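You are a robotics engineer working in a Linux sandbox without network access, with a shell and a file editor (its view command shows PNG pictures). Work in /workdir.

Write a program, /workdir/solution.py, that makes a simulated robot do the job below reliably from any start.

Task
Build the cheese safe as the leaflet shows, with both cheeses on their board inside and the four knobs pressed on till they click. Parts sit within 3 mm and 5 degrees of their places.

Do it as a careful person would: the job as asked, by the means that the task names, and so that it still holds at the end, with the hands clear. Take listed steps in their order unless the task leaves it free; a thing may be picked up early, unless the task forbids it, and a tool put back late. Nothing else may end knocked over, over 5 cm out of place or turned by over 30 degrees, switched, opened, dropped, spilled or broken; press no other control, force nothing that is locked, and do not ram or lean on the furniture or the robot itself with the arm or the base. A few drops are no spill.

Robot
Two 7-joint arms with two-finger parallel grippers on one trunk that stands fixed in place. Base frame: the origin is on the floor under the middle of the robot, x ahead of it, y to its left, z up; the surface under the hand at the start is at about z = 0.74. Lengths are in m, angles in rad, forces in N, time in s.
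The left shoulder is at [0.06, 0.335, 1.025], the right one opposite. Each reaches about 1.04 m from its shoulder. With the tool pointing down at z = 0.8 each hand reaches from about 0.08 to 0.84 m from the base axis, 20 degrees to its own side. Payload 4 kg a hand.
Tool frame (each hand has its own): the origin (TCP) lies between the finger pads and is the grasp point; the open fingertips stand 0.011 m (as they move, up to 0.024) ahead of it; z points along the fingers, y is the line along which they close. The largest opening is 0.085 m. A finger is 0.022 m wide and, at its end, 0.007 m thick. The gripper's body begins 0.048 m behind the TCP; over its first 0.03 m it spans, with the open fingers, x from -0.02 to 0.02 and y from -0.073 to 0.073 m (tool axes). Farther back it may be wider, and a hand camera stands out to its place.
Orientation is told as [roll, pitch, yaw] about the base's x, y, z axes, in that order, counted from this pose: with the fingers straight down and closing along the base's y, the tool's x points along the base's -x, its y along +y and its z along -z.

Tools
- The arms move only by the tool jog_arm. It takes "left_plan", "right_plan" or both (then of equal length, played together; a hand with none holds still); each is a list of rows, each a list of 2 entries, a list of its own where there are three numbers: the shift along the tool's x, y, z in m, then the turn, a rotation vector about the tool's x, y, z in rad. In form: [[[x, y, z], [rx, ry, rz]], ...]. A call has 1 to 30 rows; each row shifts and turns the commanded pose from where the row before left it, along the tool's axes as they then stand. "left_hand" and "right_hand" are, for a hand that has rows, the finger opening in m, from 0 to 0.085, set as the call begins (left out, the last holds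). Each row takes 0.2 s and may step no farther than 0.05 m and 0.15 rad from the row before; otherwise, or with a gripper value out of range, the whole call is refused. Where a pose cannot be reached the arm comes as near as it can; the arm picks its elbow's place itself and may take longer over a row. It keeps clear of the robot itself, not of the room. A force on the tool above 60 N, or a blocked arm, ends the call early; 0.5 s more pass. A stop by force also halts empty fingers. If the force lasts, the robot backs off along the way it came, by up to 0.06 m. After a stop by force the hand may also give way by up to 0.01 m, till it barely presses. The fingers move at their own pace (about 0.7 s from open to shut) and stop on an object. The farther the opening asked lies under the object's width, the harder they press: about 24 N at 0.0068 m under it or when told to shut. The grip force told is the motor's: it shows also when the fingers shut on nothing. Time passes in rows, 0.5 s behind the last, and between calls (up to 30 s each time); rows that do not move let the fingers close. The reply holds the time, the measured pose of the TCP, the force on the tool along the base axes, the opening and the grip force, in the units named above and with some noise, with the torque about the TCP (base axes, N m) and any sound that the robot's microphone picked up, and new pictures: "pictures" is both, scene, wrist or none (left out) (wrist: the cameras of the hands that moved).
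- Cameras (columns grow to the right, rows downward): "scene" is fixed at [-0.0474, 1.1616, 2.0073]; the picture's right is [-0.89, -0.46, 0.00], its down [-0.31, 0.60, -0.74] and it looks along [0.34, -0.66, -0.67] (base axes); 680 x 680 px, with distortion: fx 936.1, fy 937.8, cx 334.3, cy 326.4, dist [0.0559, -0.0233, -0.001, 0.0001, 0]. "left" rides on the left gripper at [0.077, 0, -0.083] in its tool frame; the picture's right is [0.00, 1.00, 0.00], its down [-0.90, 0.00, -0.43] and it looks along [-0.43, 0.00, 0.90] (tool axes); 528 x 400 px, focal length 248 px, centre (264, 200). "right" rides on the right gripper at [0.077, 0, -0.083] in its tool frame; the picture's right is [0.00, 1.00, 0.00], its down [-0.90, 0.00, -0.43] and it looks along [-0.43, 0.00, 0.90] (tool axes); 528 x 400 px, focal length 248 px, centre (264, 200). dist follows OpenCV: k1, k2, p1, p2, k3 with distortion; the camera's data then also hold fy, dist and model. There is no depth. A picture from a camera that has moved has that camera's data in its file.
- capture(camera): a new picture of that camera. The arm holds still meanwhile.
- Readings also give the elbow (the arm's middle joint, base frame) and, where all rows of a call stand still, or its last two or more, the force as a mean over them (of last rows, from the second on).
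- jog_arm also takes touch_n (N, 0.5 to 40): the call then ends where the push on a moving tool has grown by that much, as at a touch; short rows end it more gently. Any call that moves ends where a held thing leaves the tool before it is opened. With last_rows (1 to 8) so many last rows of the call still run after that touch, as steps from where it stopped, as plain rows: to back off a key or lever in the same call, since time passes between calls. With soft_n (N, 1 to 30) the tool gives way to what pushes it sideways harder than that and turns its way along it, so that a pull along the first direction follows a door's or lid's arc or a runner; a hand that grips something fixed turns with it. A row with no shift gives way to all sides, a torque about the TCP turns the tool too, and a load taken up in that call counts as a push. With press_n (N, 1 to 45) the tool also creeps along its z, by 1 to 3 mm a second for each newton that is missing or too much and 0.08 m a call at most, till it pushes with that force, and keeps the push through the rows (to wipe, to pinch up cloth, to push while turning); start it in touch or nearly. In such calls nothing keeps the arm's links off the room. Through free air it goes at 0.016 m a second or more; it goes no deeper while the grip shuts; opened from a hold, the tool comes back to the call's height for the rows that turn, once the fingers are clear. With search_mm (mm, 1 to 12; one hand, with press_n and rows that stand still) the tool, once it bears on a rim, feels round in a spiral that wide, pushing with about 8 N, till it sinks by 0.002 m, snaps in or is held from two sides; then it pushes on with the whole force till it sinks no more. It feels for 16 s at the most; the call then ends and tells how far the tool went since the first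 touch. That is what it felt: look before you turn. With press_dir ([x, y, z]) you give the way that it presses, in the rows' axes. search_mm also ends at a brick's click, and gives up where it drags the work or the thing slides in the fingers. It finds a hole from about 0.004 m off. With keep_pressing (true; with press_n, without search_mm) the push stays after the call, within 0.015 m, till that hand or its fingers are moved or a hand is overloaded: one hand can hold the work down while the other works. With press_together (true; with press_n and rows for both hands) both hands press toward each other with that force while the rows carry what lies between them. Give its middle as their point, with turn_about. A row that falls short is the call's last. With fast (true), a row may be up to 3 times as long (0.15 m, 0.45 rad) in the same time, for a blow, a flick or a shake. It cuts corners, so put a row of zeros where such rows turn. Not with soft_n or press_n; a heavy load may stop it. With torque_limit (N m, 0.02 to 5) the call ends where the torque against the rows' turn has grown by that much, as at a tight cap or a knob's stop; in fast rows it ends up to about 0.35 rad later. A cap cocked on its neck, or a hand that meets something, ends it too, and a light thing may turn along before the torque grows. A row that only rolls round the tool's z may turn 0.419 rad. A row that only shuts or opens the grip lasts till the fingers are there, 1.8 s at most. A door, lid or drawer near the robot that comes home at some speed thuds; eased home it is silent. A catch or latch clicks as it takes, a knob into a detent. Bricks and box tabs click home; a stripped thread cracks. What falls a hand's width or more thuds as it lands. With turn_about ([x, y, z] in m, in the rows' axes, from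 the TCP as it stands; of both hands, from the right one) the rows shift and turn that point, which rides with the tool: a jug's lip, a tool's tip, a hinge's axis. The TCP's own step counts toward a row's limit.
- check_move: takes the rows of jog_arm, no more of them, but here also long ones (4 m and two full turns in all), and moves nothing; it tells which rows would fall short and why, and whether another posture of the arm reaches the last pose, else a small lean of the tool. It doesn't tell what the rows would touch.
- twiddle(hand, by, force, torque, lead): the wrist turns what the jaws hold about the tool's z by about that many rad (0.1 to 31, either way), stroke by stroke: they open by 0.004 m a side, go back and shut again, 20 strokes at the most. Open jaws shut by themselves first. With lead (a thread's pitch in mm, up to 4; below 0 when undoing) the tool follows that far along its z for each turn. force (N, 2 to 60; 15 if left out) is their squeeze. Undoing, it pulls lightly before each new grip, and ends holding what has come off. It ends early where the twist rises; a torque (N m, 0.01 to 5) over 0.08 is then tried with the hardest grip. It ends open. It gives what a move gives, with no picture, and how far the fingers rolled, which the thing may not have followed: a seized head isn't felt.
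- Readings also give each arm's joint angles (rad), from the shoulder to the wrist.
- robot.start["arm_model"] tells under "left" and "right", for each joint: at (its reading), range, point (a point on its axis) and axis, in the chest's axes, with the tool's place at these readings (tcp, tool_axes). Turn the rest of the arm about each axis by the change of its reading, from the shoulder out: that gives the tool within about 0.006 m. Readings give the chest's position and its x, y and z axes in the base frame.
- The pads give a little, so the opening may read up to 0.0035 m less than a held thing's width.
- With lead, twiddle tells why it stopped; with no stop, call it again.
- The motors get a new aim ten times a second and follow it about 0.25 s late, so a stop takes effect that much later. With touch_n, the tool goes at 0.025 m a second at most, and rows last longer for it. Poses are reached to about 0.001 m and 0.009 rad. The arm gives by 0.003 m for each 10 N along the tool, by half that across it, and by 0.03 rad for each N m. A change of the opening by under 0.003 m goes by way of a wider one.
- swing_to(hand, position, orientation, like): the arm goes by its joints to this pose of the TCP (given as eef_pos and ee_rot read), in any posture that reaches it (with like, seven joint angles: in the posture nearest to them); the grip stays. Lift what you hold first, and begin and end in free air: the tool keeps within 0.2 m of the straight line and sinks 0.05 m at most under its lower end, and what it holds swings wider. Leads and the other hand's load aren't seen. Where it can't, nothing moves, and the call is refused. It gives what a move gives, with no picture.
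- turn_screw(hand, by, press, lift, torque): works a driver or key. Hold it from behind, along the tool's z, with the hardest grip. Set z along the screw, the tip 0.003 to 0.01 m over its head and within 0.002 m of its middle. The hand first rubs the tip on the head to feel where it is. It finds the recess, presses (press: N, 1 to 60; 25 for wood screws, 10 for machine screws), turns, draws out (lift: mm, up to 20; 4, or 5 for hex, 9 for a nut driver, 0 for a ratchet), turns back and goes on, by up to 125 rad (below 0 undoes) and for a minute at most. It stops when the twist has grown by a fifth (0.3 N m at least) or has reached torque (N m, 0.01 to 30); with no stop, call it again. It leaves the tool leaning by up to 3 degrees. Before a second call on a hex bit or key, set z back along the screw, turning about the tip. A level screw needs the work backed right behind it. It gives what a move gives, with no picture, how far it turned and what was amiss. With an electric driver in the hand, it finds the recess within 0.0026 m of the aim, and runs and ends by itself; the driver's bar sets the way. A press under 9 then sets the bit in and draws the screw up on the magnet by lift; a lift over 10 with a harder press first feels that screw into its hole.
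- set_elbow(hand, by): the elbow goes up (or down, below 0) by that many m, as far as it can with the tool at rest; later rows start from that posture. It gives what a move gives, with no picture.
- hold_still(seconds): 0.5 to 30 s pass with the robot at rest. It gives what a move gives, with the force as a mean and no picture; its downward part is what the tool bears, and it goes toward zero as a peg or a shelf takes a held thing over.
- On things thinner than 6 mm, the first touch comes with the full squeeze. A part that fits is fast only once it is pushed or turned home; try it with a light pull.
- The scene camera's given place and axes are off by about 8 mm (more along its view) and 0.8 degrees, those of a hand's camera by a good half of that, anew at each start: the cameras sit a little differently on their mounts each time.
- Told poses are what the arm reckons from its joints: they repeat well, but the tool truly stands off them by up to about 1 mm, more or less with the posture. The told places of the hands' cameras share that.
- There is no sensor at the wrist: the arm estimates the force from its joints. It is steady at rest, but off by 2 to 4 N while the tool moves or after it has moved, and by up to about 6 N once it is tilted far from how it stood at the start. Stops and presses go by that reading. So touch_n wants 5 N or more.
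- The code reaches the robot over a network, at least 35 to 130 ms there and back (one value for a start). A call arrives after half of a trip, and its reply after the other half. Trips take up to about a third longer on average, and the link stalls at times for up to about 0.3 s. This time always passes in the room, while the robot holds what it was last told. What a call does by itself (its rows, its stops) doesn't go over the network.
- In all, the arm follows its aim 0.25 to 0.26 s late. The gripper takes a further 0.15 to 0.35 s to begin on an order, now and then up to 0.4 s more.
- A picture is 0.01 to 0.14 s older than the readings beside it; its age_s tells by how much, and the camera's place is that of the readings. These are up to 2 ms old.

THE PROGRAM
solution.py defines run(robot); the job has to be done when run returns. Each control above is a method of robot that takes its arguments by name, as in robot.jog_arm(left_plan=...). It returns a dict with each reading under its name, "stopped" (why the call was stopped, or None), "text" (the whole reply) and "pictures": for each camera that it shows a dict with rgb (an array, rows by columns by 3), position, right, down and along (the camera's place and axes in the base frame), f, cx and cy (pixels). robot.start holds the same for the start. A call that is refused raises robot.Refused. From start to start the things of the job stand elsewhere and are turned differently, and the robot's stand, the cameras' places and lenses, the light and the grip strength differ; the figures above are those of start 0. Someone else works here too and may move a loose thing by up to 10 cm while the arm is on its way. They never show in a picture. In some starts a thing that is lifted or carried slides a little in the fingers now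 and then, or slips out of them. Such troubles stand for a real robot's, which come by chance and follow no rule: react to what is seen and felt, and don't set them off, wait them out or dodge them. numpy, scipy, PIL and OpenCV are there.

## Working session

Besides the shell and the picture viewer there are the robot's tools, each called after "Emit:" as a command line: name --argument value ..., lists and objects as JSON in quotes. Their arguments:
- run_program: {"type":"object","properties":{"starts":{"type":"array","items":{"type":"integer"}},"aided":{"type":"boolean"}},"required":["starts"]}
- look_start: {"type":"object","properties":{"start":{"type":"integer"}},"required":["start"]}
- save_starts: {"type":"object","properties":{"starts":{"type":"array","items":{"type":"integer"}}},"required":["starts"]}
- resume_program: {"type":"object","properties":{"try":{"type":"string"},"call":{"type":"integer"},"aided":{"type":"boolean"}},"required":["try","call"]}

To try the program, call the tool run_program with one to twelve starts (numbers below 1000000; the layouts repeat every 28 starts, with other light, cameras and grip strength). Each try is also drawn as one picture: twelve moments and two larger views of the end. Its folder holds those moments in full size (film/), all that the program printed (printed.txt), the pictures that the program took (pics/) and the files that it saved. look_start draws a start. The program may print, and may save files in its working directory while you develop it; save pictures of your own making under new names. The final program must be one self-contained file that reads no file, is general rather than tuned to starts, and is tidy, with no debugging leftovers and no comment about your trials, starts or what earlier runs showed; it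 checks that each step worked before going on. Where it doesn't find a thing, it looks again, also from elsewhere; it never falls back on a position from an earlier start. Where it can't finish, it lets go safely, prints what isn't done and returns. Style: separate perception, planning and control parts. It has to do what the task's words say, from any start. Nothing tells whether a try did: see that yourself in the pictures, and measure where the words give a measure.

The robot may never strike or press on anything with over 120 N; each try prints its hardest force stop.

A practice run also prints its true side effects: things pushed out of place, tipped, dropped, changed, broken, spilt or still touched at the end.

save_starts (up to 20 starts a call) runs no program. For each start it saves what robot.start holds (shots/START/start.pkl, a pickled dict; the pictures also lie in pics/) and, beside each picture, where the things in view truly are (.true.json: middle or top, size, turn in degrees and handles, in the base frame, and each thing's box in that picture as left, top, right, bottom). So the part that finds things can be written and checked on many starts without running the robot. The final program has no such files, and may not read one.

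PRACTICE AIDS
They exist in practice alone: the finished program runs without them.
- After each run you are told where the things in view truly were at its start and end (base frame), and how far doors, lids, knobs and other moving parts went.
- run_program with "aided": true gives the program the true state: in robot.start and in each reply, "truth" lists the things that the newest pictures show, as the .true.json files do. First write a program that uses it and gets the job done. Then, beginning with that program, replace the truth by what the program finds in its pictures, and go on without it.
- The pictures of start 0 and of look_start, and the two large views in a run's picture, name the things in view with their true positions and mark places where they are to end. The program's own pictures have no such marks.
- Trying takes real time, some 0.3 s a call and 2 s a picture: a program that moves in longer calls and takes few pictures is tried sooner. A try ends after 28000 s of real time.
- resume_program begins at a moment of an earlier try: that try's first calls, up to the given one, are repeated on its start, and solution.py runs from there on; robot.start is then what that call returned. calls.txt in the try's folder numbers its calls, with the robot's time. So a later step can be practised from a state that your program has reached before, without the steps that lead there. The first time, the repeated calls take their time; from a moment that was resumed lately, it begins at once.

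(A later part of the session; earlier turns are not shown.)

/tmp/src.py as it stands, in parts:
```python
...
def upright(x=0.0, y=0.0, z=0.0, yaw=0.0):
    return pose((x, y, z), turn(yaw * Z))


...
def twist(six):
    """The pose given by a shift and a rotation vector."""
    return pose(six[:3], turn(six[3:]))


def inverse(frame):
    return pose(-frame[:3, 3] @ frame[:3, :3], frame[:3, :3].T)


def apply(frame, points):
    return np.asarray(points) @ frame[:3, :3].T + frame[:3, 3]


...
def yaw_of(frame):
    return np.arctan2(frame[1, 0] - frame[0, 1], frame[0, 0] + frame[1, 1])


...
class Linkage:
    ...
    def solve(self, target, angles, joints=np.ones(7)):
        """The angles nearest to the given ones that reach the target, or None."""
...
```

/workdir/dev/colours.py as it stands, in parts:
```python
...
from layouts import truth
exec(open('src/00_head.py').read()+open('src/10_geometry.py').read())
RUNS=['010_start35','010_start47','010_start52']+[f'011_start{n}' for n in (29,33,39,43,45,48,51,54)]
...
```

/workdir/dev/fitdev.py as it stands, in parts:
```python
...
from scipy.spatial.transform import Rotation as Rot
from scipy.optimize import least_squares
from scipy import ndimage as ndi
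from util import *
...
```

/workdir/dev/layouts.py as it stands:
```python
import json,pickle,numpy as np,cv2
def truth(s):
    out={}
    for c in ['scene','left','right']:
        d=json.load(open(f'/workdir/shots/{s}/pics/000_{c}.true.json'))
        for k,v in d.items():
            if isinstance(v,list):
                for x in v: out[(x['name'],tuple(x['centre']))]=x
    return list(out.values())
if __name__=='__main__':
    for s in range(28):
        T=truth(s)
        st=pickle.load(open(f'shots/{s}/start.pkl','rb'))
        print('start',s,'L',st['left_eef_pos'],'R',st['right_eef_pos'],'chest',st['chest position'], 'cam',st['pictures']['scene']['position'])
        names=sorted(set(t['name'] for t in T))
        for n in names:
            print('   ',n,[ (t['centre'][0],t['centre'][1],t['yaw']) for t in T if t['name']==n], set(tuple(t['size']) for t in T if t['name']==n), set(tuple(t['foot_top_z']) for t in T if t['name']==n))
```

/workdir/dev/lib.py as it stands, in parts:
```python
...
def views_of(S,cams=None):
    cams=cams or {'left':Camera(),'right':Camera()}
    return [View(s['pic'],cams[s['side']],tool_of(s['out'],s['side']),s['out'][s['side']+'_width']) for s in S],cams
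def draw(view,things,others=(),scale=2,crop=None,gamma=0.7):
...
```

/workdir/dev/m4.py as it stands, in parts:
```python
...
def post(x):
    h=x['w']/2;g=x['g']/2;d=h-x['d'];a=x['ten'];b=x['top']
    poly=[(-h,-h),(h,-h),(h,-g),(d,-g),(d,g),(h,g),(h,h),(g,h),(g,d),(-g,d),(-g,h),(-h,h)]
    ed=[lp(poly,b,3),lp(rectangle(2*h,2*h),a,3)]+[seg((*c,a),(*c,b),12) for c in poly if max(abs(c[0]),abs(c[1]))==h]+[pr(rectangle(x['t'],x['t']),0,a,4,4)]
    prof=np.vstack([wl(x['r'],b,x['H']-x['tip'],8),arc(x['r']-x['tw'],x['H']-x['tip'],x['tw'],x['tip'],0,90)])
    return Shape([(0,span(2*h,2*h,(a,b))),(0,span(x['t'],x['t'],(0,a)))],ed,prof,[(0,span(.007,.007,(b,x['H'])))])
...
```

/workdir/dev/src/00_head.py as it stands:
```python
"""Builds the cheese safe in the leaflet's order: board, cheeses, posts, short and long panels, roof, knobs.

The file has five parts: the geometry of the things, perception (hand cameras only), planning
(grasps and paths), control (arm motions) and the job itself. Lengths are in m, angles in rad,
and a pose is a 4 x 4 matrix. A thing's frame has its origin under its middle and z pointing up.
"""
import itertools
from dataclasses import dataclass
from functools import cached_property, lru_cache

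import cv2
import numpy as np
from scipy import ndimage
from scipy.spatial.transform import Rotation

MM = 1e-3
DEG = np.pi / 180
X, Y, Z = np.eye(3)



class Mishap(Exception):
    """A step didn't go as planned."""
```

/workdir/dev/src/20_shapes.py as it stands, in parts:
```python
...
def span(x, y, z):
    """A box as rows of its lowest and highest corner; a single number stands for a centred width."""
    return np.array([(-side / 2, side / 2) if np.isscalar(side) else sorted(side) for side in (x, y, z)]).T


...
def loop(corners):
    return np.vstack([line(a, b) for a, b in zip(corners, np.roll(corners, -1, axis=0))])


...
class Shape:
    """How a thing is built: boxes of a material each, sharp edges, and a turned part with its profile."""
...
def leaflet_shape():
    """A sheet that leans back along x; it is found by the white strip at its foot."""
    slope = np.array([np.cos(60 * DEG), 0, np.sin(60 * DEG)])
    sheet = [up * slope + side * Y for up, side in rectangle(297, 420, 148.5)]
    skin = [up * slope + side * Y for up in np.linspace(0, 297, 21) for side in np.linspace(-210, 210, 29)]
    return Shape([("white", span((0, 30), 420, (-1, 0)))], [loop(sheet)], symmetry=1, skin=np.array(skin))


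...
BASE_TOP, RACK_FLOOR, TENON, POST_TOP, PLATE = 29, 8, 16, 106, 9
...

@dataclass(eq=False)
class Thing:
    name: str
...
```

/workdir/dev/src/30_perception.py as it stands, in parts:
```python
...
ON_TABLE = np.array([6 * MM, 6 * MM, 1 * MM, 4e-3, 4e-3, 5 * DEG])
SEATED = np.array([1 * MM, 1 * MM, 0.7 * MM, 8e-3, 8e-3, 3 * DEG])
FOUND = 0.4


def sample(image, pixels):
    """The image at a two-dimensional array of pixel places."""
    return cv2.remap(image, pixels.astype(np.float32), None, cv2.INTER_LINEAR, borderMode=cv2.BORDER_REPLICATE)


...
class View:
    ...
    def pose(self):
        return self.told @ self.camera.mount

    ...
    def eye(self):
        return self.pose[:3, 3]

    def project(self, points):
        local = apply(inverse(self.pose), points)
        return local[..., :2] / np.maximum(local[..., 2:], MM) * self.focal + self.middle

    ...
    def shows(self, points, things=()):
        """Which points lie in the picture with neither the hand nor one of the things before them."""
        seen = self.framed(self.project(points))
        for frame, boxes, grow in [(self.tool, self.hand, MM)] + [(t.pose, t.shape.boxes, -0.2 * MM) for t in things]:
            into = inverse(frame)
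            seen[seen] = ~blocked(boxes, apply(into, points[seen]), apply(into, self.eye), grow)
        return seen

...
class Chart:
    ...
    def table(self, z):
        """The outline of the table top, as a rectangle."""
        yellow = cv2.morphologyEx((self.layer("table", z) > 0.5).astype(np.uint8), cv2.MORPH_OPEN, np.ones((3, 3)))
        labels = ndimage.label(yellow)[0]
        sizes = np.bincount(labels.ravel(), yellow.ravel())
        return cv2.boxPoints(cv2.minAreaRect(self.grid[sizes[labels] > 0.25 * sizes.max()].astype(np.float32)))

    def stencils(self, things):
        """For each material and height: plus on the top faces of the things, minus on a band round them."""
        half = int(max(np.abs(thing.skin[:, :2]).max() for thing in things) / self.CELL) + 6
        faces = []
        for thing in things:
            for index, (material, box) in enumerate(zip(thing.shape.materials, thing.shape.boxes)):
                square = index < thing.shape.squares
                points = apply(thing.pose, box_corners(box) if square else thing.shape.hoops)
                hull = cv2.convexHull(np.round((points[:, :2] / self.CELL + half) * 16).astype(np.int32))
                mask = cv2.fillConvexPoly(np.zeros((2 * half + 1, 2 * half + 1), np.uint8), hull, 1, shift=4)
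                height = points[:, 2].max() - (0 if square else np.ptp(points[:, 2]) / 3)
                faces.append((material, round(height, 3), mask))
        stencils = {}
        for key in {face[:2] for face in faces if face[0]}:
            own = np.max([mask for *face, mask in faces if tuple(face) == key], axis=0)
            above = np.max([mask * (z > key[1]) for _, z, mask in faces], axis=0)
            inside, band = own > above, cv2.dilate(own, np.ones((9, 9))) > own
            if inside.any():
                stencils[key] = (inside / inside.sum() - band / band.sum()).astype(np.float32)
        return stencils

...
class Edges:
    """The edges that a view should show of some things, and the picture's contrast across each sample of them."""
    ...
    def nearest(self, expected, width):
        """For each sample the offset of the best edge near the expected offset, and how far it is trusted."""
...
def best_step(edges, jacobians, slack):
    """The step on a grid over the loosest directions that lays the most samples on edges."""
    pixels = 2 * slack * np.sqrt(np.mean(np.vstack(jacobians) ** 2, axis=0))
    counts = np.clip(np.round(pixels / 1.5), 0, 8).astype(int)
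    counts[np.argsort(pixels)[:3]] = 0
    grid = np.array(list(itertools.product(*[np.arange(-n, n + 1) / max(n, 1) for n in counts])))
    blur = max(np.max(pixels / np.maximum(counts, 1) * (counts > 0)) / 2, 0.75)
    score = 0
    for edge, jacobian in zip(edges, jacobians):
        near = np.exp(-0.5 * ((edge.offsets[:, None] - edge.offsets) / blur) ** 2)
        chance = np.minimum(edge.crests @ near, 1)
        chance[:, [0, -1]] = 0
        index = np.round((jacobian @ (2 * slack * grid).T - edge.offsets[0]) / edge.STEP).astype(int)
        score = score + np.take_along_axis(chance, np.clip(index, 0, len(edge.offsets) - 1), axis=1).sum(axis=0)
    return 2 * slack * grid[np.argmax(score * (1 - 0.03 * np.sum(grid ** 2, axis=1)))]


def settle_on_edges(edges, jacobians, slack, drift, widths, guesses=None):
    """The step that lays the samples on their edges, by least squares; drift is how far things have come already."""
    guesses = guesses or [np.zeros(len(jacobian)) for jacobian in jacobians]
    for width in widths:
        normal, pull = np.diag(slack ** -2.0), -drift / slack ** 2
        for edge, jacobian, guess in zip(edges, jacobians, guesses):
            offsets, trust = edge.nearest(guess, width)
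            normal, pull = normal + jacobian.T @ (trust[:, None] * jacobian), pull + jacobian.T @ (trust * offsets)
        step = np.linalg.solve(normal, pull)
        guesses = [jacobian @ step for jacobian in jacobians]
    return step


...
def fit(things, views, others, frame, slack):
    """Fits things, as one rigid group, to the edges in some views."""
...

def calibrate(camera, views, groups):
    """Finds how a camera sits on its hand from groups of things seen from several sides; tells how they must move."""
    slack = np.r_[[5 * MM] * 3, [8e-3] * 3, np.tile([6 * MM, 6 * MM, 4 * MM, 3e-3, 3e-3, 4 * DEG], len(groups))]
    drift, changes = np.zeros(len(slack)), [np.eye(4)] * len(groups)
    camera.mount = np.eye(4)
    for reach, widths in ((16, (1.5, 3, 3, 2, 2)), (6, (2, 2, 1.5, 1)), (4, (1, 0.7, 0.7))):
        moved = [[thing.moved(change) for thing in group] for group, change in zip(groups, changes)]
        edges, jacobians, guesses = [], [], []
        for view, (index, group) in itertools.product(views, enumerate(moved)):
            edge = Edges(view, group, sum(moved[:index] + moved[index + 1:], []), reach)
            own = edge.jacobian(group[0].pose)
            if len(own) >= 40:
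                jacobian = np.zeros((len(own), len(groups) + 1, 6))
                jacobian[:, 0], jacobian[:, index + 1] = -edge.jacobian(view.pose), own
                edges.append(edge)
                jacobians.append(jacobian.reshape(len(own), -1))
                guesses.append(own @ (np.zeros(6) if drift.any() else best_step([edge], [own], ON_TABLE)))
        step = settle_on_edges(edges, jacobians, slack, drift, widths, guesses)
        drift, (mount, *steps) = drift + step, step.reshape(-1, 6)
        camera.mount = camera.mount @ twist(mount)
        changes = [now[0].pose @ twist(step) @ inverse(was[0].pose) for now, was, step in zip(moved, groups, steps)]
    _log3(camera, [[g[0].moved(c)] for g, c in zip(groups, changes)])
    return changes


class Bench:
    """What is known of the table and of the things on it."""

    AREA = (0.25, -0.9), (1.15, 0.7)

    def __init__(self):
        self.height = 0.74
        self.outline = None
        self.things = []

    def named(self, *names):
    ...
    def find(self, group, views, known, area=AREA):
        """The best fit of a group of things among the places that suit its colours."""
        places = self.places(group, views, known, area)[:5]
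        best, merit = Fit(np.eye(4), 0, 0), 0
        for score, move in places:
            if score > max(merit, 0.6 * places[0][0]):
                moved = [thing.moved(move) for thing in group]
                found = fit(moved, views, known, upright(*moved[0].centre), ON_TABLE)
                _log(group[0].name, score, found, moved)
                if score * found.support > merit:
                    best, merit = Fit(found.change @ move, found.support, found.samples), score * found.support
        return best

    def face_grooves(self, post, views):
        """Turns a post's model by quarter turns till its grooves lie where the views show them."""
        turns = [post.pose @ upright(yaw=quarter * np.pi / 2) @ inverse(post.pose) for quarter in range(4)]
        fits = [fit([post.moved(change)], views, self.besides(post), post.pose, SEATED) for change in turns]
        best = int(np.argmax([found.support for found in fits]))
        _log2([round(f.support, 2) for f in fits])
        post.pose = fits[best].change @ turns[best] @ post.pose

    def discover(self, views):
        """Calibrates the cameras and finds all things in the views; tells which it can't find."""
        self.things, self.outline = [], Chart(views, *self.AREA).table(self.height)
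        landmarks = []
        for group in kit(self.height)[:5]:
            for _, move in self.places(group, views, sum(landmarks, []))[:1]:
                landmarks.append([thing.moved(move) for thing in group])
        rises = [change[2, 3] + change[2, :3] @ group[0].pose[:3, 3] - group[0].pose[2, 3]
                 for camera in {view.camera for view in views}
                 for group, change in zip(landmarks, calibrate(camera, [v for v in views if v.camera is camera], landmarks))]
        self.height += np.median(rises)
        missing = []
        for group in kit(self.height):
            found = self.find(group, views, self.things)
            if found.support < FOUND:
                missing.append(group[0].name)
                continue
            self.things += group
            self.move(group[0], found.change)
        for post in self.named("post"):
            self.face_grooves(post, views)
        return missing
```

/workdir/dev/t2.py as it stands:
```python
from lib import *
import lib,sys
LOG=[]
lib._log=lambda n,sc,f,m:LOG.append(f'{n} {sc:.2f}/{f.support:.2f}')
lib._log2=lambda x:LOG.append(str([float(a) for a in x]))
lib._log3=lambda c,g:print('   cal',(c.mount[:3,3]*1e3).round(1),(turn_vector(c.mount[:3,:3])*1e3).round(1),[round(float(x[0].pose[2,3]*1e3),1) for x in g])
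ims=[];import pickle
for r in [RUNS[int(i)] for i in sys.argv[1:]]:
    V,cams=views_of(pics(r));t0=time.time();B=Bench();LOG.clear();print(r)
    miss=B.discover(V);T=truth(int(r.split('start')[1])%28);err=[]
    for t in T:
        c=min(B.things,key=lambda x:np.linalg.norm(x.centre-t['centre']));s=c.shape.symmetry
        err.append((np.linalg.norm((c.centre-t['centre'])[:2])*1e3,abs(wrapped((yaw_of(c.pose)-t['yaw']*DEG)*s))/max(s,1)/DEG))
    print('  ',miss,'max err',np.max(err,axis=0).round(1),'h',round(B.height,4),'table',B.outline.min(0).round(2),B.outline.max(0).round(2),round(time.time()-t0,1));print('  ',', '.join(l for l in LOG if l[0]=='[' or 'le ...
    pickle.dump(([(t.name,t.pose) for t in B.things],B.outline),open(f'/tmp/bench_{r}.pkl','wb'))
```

View /workdir/dev/a.png

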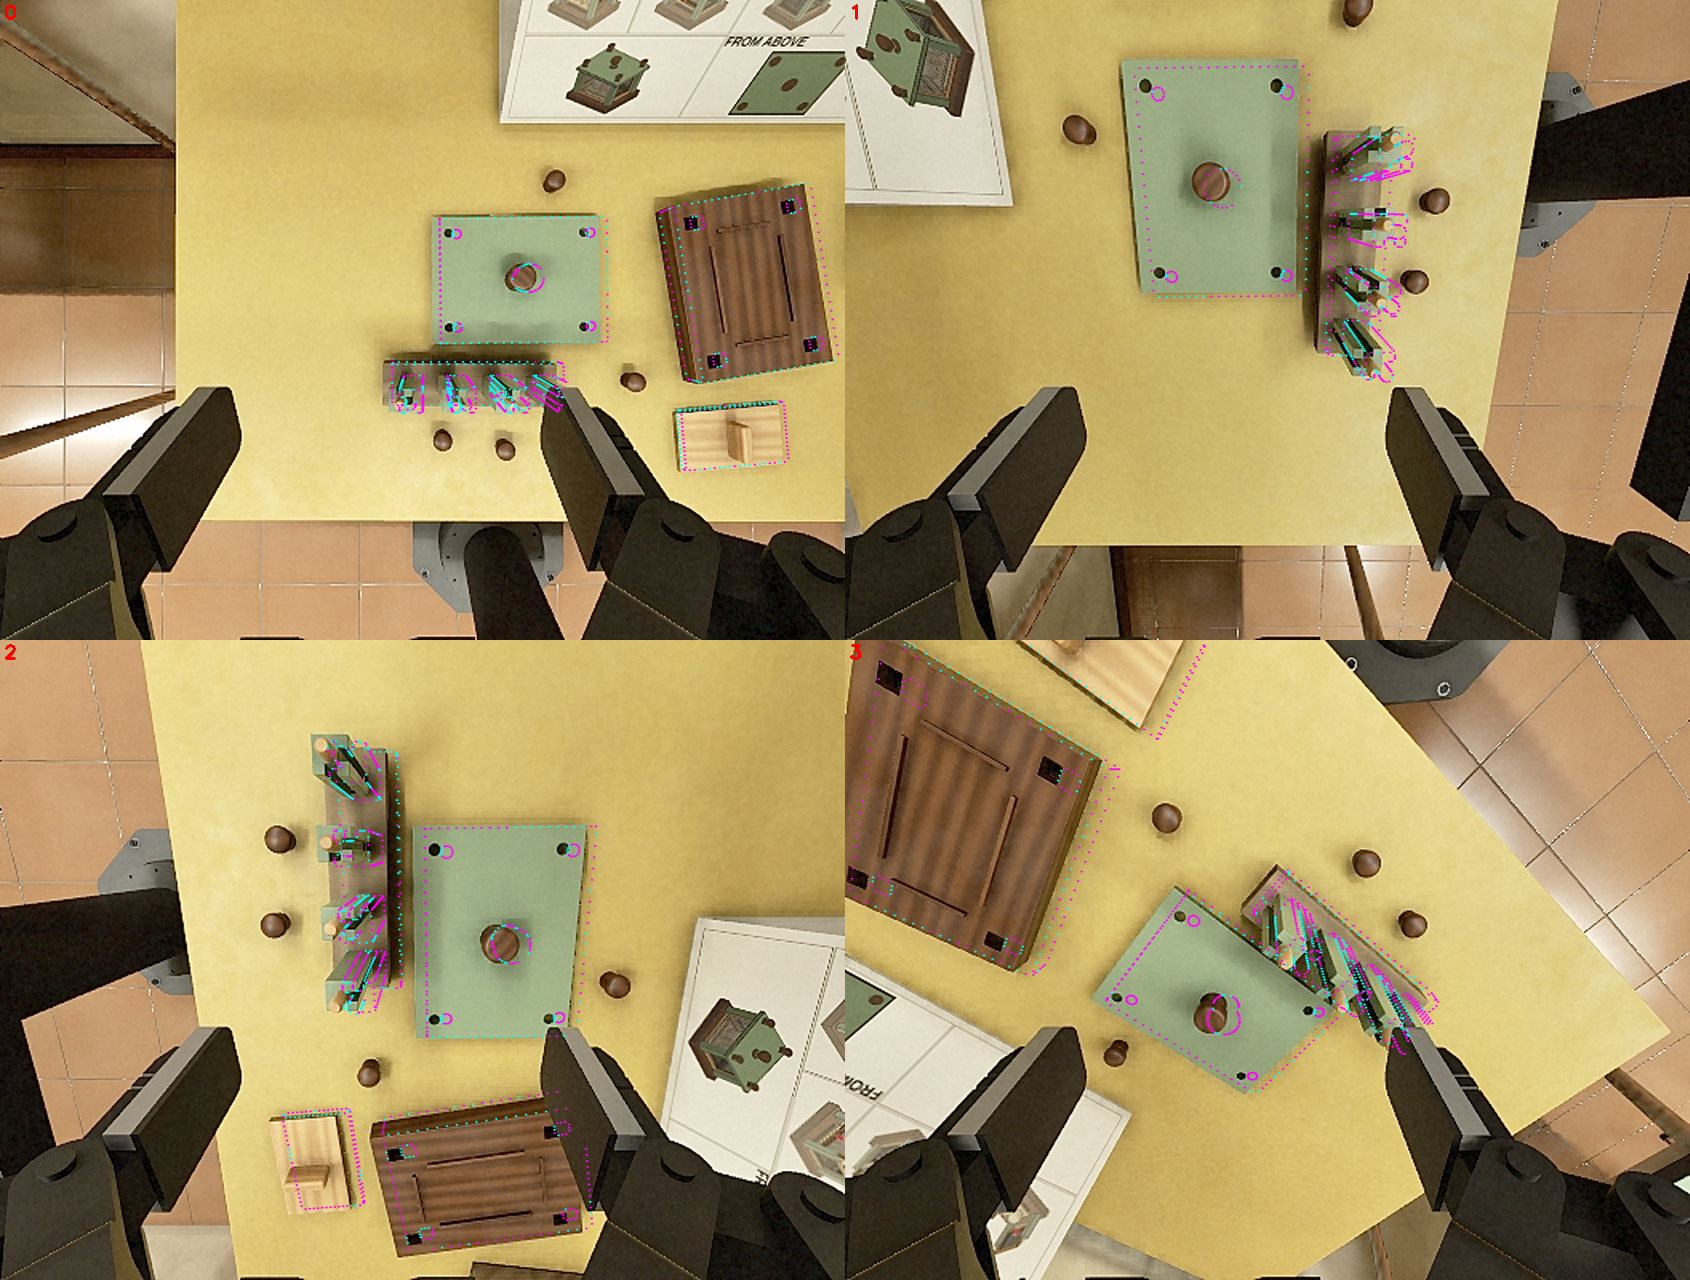

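```bash
cd /workdir/dev; python3 - <<'E'
s=open('src/30_perception.py').read()
a=s.index('def settle_on_edges');b=s.index('@dataclass\nclass Fit')
s=s[:a]+'''def settle_on_edges(edges, jacobians, slack, drift, widths):
    """The step that lays the samples on their edges, by least squares; drift is how far things have come already."""
    step = np.zeros(len(slack))
    for width in widths:
        normal, pull = np.diag(slack ** -2.0), -drift / slack ** 2
        for edge, jacobian in zip(edges, jacobians):
            offsets, trust = edge.nearest(jacobian @ step, width)
            normal, pull = normal + jacobian.T @ (trust[:, None] * jacobian), pull + jacobian.T @ (trust * offsets)
        step = np.linalg.solve(normal, pull)
    return step


'''+s[b:]
a=s.index('def calibrate');b=s.index('class Bench')
s=s[:a]+'''def calibrate(camera, views, groups):
    """Finds how a camera sits on its hand from groups of things seen from several sides; gives the groups' heights."""
    slack = np.r_[MOUNT, np.tile(ROUGHLY * (1, 1, 0.5, 1, 1, 1), len(groups))]
    frames = [group[0].pose for group in groups]
    camera.mount, sightings = np.eye(4), []
    for view, (index, group) in itertools.product(views, enumerate(groups)):
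        found = fit(group, [view], sum(groups[:index] + groups[index + 1:], []), frames[index], ROUGHLY)
        if found.samples >= 60 and found.support > FOUND:
            sightings.append((view, index, inverse(view.told) @ found.change @ frames[index]))

    def placed(drift):
        return twist(drift[:6]), [frame @ twist(step) for frame, step in zip(frames, drift[6:].reshape(-1, 6))]

    def misfit(drift):
        mount, poses = placed(drift)
        errors = [(view.told @ mount @ seen - poses[index])[:3] * (0.06, 0.06, 0, 1) for view, index, seen in sightings]
        return np.r_[np.ravel(errors) / MM, drift / slack]

    drift = least_squares(misfit, np.zeros(len(slack)), loss="soft_l1", x_scale=slack).x
    for widths in ((2, 2, 1.5, 1), (1, 0.7, 0.7)):
        camera.mount, poses = placed(drift)
        moved = [[thing.moved(now @ inverse(was)) for thing in group] for group, now, was in zip(groups, poses, frames)]
        edges, jacobians = [], []
        for view, index, _ in sightings:
            edges.append(Edges(view, moved[index], sum(moved[:index] + moved[index + 1:], []), 5))
            jacobian = np.zeros((len(edges[-1].points), len(groups) + 1, 6))
            jacobian[:, 0], jacobian[:, index + 1] = -edges[-1].jacobian(view.pose), edges[-1].jacobian(poses[index])
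            jacobians.append(jacobian.reshape(-1, len(slack)))
        drift = drift + settle_on_edges(edges, jacobians, slack, drift, widths)
    camera.mount, poses = placed(drift)
    _log3(camera, poses, sightings)
    return [poses[index][2, 3] for _, index, _ in sightings]


'''+s[b:]
a=s.index('        rises = ');b=s.index('        missing = []')
s=s[:a]+'''        own_views = {view.camera: [other for other in views if other.camera is view.camera] for view in views}
        self.height = np.median(sum([calibrate(camera, own, landmarks) for camera, own in own_views.items()], []))
'''+s[b:]
s=s.replace('''FOUND = 0.4
''','''ROUGHLY = np.array([9 * MM, 9 * MM, 7 * MM, 4e-3, 4e-3, 3 * DEG])
MOUNT = np.array([5 * MM, 5 * MM, 9 * MM, 9e-3, 9e-3, 9e-3])
FOUND = 0.4
''')
s=s.replace('''    counts[np.argsort(pixels)[:3]] = 0
''','''    counts[np.argsort(pixels)[:2]] = 0
    while np.prod(2 * counts + 1) > 6000:
        counts[np.argmin(np.where(counts > 0, pixels / np.maximum(counts, 1), np.inf))] -= 1
''')
s=s.replace('''            if inside.any():
                stencils''','''            if inside.any():
                stencils''')
open('src/30_perception.py','w').write(s)
s=open('src/20_shapes.py').read()
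s=s.replace('''    """A sheet that leans back along x; it is found by the white strip at its foot."""''','''    """A sheet that leans back along x; it is found by where its white foot meets the table."""''')
s=s.replace('''    return Shape([("white", span((0, 30), 420, (-1, 0)))], [loop(sheet)], symmetry=1, skin=np.array(skin))''','''    return Shape([("white", span((0, 12), 420, (-1, 0))), ("table", span((-12, 0), 420, (-1, 0)))], [loop(sheet)],
                 symmetry=1, skin=np.array(skin))''')
open('src/20_shapes.py','w').write(s)
s=open('src/00_head.py').read()
s=s.replace("from scipy.spatial","from scipy.optimize import least_squares\nfrom scipy.spatial")
open('src/00_head.py','w').write(s)
s=open('t2.py').read()
s=s.replace("lambda c,g:print(","lambda c,g,si:print(").replace("[round(float(x[0].pose[2,3]*1e3),1) for x in g]","[round(float(x[2,3]*1e3),1) for x in g],len(si)")
open('t2.py','w').write(s)
E
export OMP_NUM_THREADS=1; python3 t2.py 1 3 4 5 > /tmp/o1 & python3 t2.py 6 8 9 10 > /tmp/o2; wait; cat /tmp/o1 /tmp/o2
```

```text
010_start47
   cal [ 0.6 -4.8 -6.6] [ 3.  -0.3  8.4] [738.3, 740.2, 740.0, 740.0, 739.7] 11
   cal [ 2.6 -2.8 -5.5] [ 5.4 -0.4  7.7] [739.8, 741.4, 740.9, 738.5, 741.5] 17
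   [] max err [3.2 0.9] h 0.74 table [ 0.45 -0.81] [1.15 0.5 ] 22.1
   leaflet 0.37/0.64, [0.46, 0.53, 0.58, 0.52], [0.57, 0.66, 0.69, 0.6], [0.61, 0.69, 0.74, 0.69], [0.7, 0.72, 0.77, 0.76]
011_start29
   cal [7.9 3.9 7. ] [ 7.   8.  -3.8] [739.3, 741.1, 740.0, 737.6, 740.1] 13
   cal [ 1.2  3.4 -3.5] [-4.7 -1.2  5.2] [740.2, 742.0, 740.4, 739.6, 741.0] 18
   [] max err [ 1.8 90.3] h 0.7402 table [ 0.41 -0.8 ] [1.15 0.51] 23.2
   leaflet 0.38/0.65, leaflet 0.26/0.70, leaflet 0.26/0.68, leaflet 0.25/0.72, leaflet 0.25/0.76, [0.6, 0.73, 0.81, 0.69], [0.64, 0.73, 0.81, 0.72], [0.6, 0.68, 0.75, 0.69], [0.77, 0.78, 0.84, 0.84]
011_start33
   cal [ 0.8 -0.5 -3.1] [-4.5 -5.8  8.9] [738.4, 740.8, 736.8, 740.0, 740.1] 12
   cal [ -0.7   2.5 -16.7] [5.3 0.2 0.7] [740.9, 740.2, 741.6, 737.8, 741.8] 12
   [] max err [8.  1.2] h 0.7408 table [ 0.31 -0.74] [1.15 0.56] 22.0
   leaflet 0.39/0.82, [0.67, 0.76, 0.8, 0.73], [0.71, 0.76, 0.81, 0.77], [0.74, 0.77, 0.81, 0.78], [0.78, 0.82, 0.83, 0.81]
011_start39
   cal [4.7 0.9 2.6] [ 5.2  1.4 -2.5] [740.4, 741.4, 738.8, 740.0, 740.9] 13
   cal [ 2.  -1.7 -1.3] [6.6 2.2 6.8] [740.5, 741.1, 741.0, 740.4, 741.4] 16
   [] max err [1.7 0.8] h 0.7409 table [ 0.3  -0.76] [1.15 0.66] 20.6
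   leaflet 0.34/0.93, [0.63, 0.73, 0.78, 0.7], [0.72, 0.83, 0.86, 0.78], [0.74, 0.81, 0.85, 0.8], [0.79, 0.84, 0.86, 0.83]
011_start43
   cal [-0.   1.3  2.8] [ 5.1 -0.1  0.3] [738.7, 740.8, 741.0, 739.2, 740.8] 17
   cal [ 0.2  1.  -3.6] [7.1 3.  7.2] [740.9, 741.3, 740.7, 740.8, 742.2] 17
   [] max err [2. 1.] h 0.7408 table [ 0.4  -0.76] [1.14 0.56] 23.7
   leaflet 0.27/0.58, leaflet 0.27/0.55, leaflet 0.26/0.73, leaflet 0.25/0.50, leaflet 0.24/0.79, [0.53, 0.66, 0.69, 0.59], [0.52, 0.61, 0.63, 0.56], [0.55, 0.61, 0.63, 0.59], [0.59, 0.66, 0.69, 0.63]
011_start48
   cal [ 0.7  0.3 -3.2] [ 5.1 -7.6  7.3] [738.6, 741.0, 740.0, 740.0, 740.4] 11
   cal [0.3 1.7 1.5] [-0.6  4.  -5.7] [739.9, 741.2, 740.3, 738.7, 740.7] 14
   [] max err [2.1 0.6] h 0.7404 table [ 0.35 -0.85] [1.09 0.45] 22.0
   leaflet 0.28/0.71, leaflet 0.25/0.42, leaflet 0.22/0.70, leaflet 0.22/0.69, leaflet 0.22/0.76, [0.62, 0.74, 0.79, 0.71], [0.63, 0.76, 0.8, 0.7], [0.66, 0.77, 0.8, 0.71], [0.74, 0.79, 0.83, 0.78]
011_start51
   cal [-2.8 -3.5  4.2] [-2.6  7.8 -4.1] [739.1, 740.2, 740.0, 739.7, 739.6] 14
   cal [-0.4 -0.9 -5.9] [ 7.3 -2.5  1.5] [740.2, 740.0, 741.3, 740.8, 741.8] 14
   [] max err [3.7 1.2] h 0.7402 table [ 0.35 -0.82] [1.15 0.5 ] 22.2
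   leaflet 0.34/0.66, leaflet 0.31/0.42, [0.49, 0.54, 0.62, 0.56], [0.54, 0.66, 0.73, 0.64], [0.59, 0.72, 0.76, 0.66], [0.6, 0.69, 0.74, 0.68]
011_start54
   cal [  2.1   0.2 -10.3] [ 3.2 -4.3  3.6] [740.0, 741.7, 740.0, 740.0, 740.7] 11
   cal [  2.1   1.  -10.7] [-4.1  3.2 -0.2] [739.8, 740.8, 740.4, 739.0, 741.8] 17
   [] max err [2.6 0.8] h 0.7404 table [ 0.4 -0.8] [1.15 0.5 ] 20.4
   leaflet 0.29/0.89, [0.66, 0.74, 0.82, 0.75], [0.67, 0.73, 0.81, 0.74], [0.73, 0.79, 0.85, 0.82], [0.75, 0.78, 0.84, 0.83]
```

```bash
cd /workdir/dev; python3 - <<'E'
s=open('src/30_perception.py').read()
a=s.index('    def face_grooves');b=s.index('    def discover')
s=s[:a]+'''    def face_grooves(self, post, views):
        """Turns a post's model by quarter turns till its grooves lie where the views show dark strips."""
        strip = np.array([(11, 0, z) for z in range(30, 101, 10)] + [(8, 0, POST_TOP + 0.1)] * 3) * MM
        darkness = np.zeros(4)
        for quarter, view in itertools.product(range(4), views):
            frame = post.pose @ upright(yaw=quarter * np.pi / 2)
            points = apply(frame, strip[:, None] + np.outer((-7.2, 0, 7.2), Y) * MM)
            seen = view.shows(points.reshape(-1, 3), self.things).reshape(-1, 3).all(axis=1)
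            pixels = view.project(points)
            left, middle, right = np.log(sample(view.rgb, pixels).sum(axis=2) + 20).T
            width = np.linalg.norm(pixels[:, 0] - pixels[:, 2], axis=1)
            darkness[quarter] += np.sum(seen * width * (np.clip(np.minimum(left, right) - middle, 0, 0.5) - 0.15))
        _log2(darkness.round())
        post.pose = post.pose @ upright(yaw=np.argmax(darkness + np.roll(darkness, -1)) * np.pi / 2)

'''+s[b:]
s=s.replace('''                found = fit(moved, views, known, upright(*moved[0].centre), ON_TABLE)
''','''                slack = np.maximum(ON_TABLE, np.r_[moved[0].shape.size[:2] / 20, np.zeros(4)])
                found = fit(moved, views, known, upright(*moved[0].centre, yaw_of(moved[0].pose)), slack)
''')
open('src/30_perception.py','w').write(s)
E
export OMP_NUM_THREADS=1; python3 t2.py 0 1 2 3 4 5 > /tmp/o1 & python3 t2.py 6 7 8 9 10 > /tmp/o2; wait; cat /tmp/o1 /tmp/o2 | grep -v "cal "
```

```text
010_start35
   [] max err [2.6 0.3] h 0.7391 table [ 0.36 -0.85] [1.15 0.46] 19.9
   leaflet 0.31/0.83, leaflet 0.31/0.72, leaflet 0.30/0.82, leaflet 0.29/0.48, [-35.0, 0.0, 0.0, 59.0], [-26.0, -4.0, 7.0, 107.0], [-42.0, 0.0, 38.0, 121.0], [-52.0, 0.0, 45.0, 161.0]
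010_start47
   [] max err [3.2 0.7] h 0.74 table [ 0.45 -0.81] [1.15 0.5 ] 21.1
   leaflet 0.37/0.64, [-30.0, -24.0, 98.0, 101.0], [-46.0, -19.0, 61.0, 101.0], [-40.0, -16.0, 48.0, 137.0], [-21.0, -17.0, 93.0, 137.0]
010_start52
   [] max err [3.8 0.4] h 0.7404 table [ 0.45 -0.8 ] [1.15 0.5 ] 18.8
   leaflet 0.38/0.83, [-39.0, -24.0, 130.0, 95.0], [-37.0, -21.0, 88.0, 115.0], [-40.0, -22.0, 64.0, 114.0], [-52.0, -26.0, 55.0, 134.0]
011_start29
   [] max err [1.8 0.4] h 0.7402 table [ 0.41 -0.8 ] [1.15 0.51] 20.5
   leaflet 0.38/0.65, leaflet 0.26/0.71, leaflet 0.26/0.72, leaflet 0.25/0.76, leaflet 0.25/0.77, [-47.0, -20.0, 67.0, 93.0], [-41.0, -16.0, 50.0, 128.0], [-22.0, -7.0, 98.0, 117.0], [-4.0, -2.0, 106.0, 114.0]
011_start33
   [] max err [8.  0.6] h 0.7408 table [ 0.31 -0.74] [1.15 0.56] 21.5
   leaflet 0.39/0.82, [-40.0, 0.0, 86.0, 172.0], [-39.0, -6.0, 112.0, 170.0], [-12.0, -5.0, 104.0, 149.0], [-4.0, -5.0, 127.0, 140.0]
011_start39
   [] max err [1.7 0.5] h 0.7409 table [ 0.3  -0.76] [1.15 0.66] 19.7
   leaflet 0.34/0.93, [-55.0, 0.0, 89.0, 194.0], [-42.0, 0.0, 60.0, 175.0], [-29.0, 0.0, 103.0, 171.0], [-11.0, -5.0, 122.0, 169.0]
011_start43
   [] max err [2.  0.5] h 0.7408 table [ 0.4  -0.76] [1.14 0.56] 21.4
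   leaflet 0.27/0.59, leaflet 0.27/0.72, leaflet 0.26/0.73, leaflet 0.25/0.54, leaflet 0.24/0.78, [-55.0, -5.0, 64.0, 142.0], [-45.0, -5.0, 51.0, 130.0], [-29.0, -5.0, 55.0, 120.0], [-6.0, -4.0, 108.0, 122.0]
011_start45
   [] max err [2.9 0.6] h 0.7411 table [ 0.45 -0.81] [1.15 0.5 ] 20.7
   leaflet 0.39/0.81, [-38.0, -53.0, 150.0, 133.0], [-40.0, -22.0, 81.0, 111.0], [-54.0, -18.0, 61.0, 113.0], [-40.0, -17.0, 55.0, 140.0]
011_start48
   [] max err [2.1 0.6] h 0.7404 table [ 0.35 -0.85] [1.09 0.45] 19.4
   leaflet 0.28/0.71, leaflet 0.25/0.41, leaflet 0.22/0.70, leaflet 0.22/0.72, leaflet 0.22/0.77, [-29.0, -6.0, 105.0, 166.0], [-53.0, -5.0, 74.0, 160.0], [-42.0, -6.0, 61.0, 143.0], [-39.0, -5.0, 99.0, 127.0]
011_start51
   [] max err [3.7 0.6] h 0.7402 table [ 0.35 -0.82] [1.15 0.5 ] 19.6
   leaflet 0.34/0.65, leaflet 0.31/0.42, [-38.0, -4.0, 61.0, 97.0], [-54.0, -5.0, 46.0, 137.0], [-42.0, -3.0, 43.0, 138.0], [-24.0, -4.0, 87.0, 128.0]
011_start54
   [] max err [2.6 0.3] h 0.7404 table [ 0.4 -0.8] [1.15 0.5 ] 21.2
   leaflet 0.29/0.89, [-19.0, -35.0, 93.0, 91.0], [-38.0, -24.0, 105.0, 102.0], [-11.0, -19.0, 101.0, 124.0], [-4.0, -17.0, 137.0, 132.0]
```

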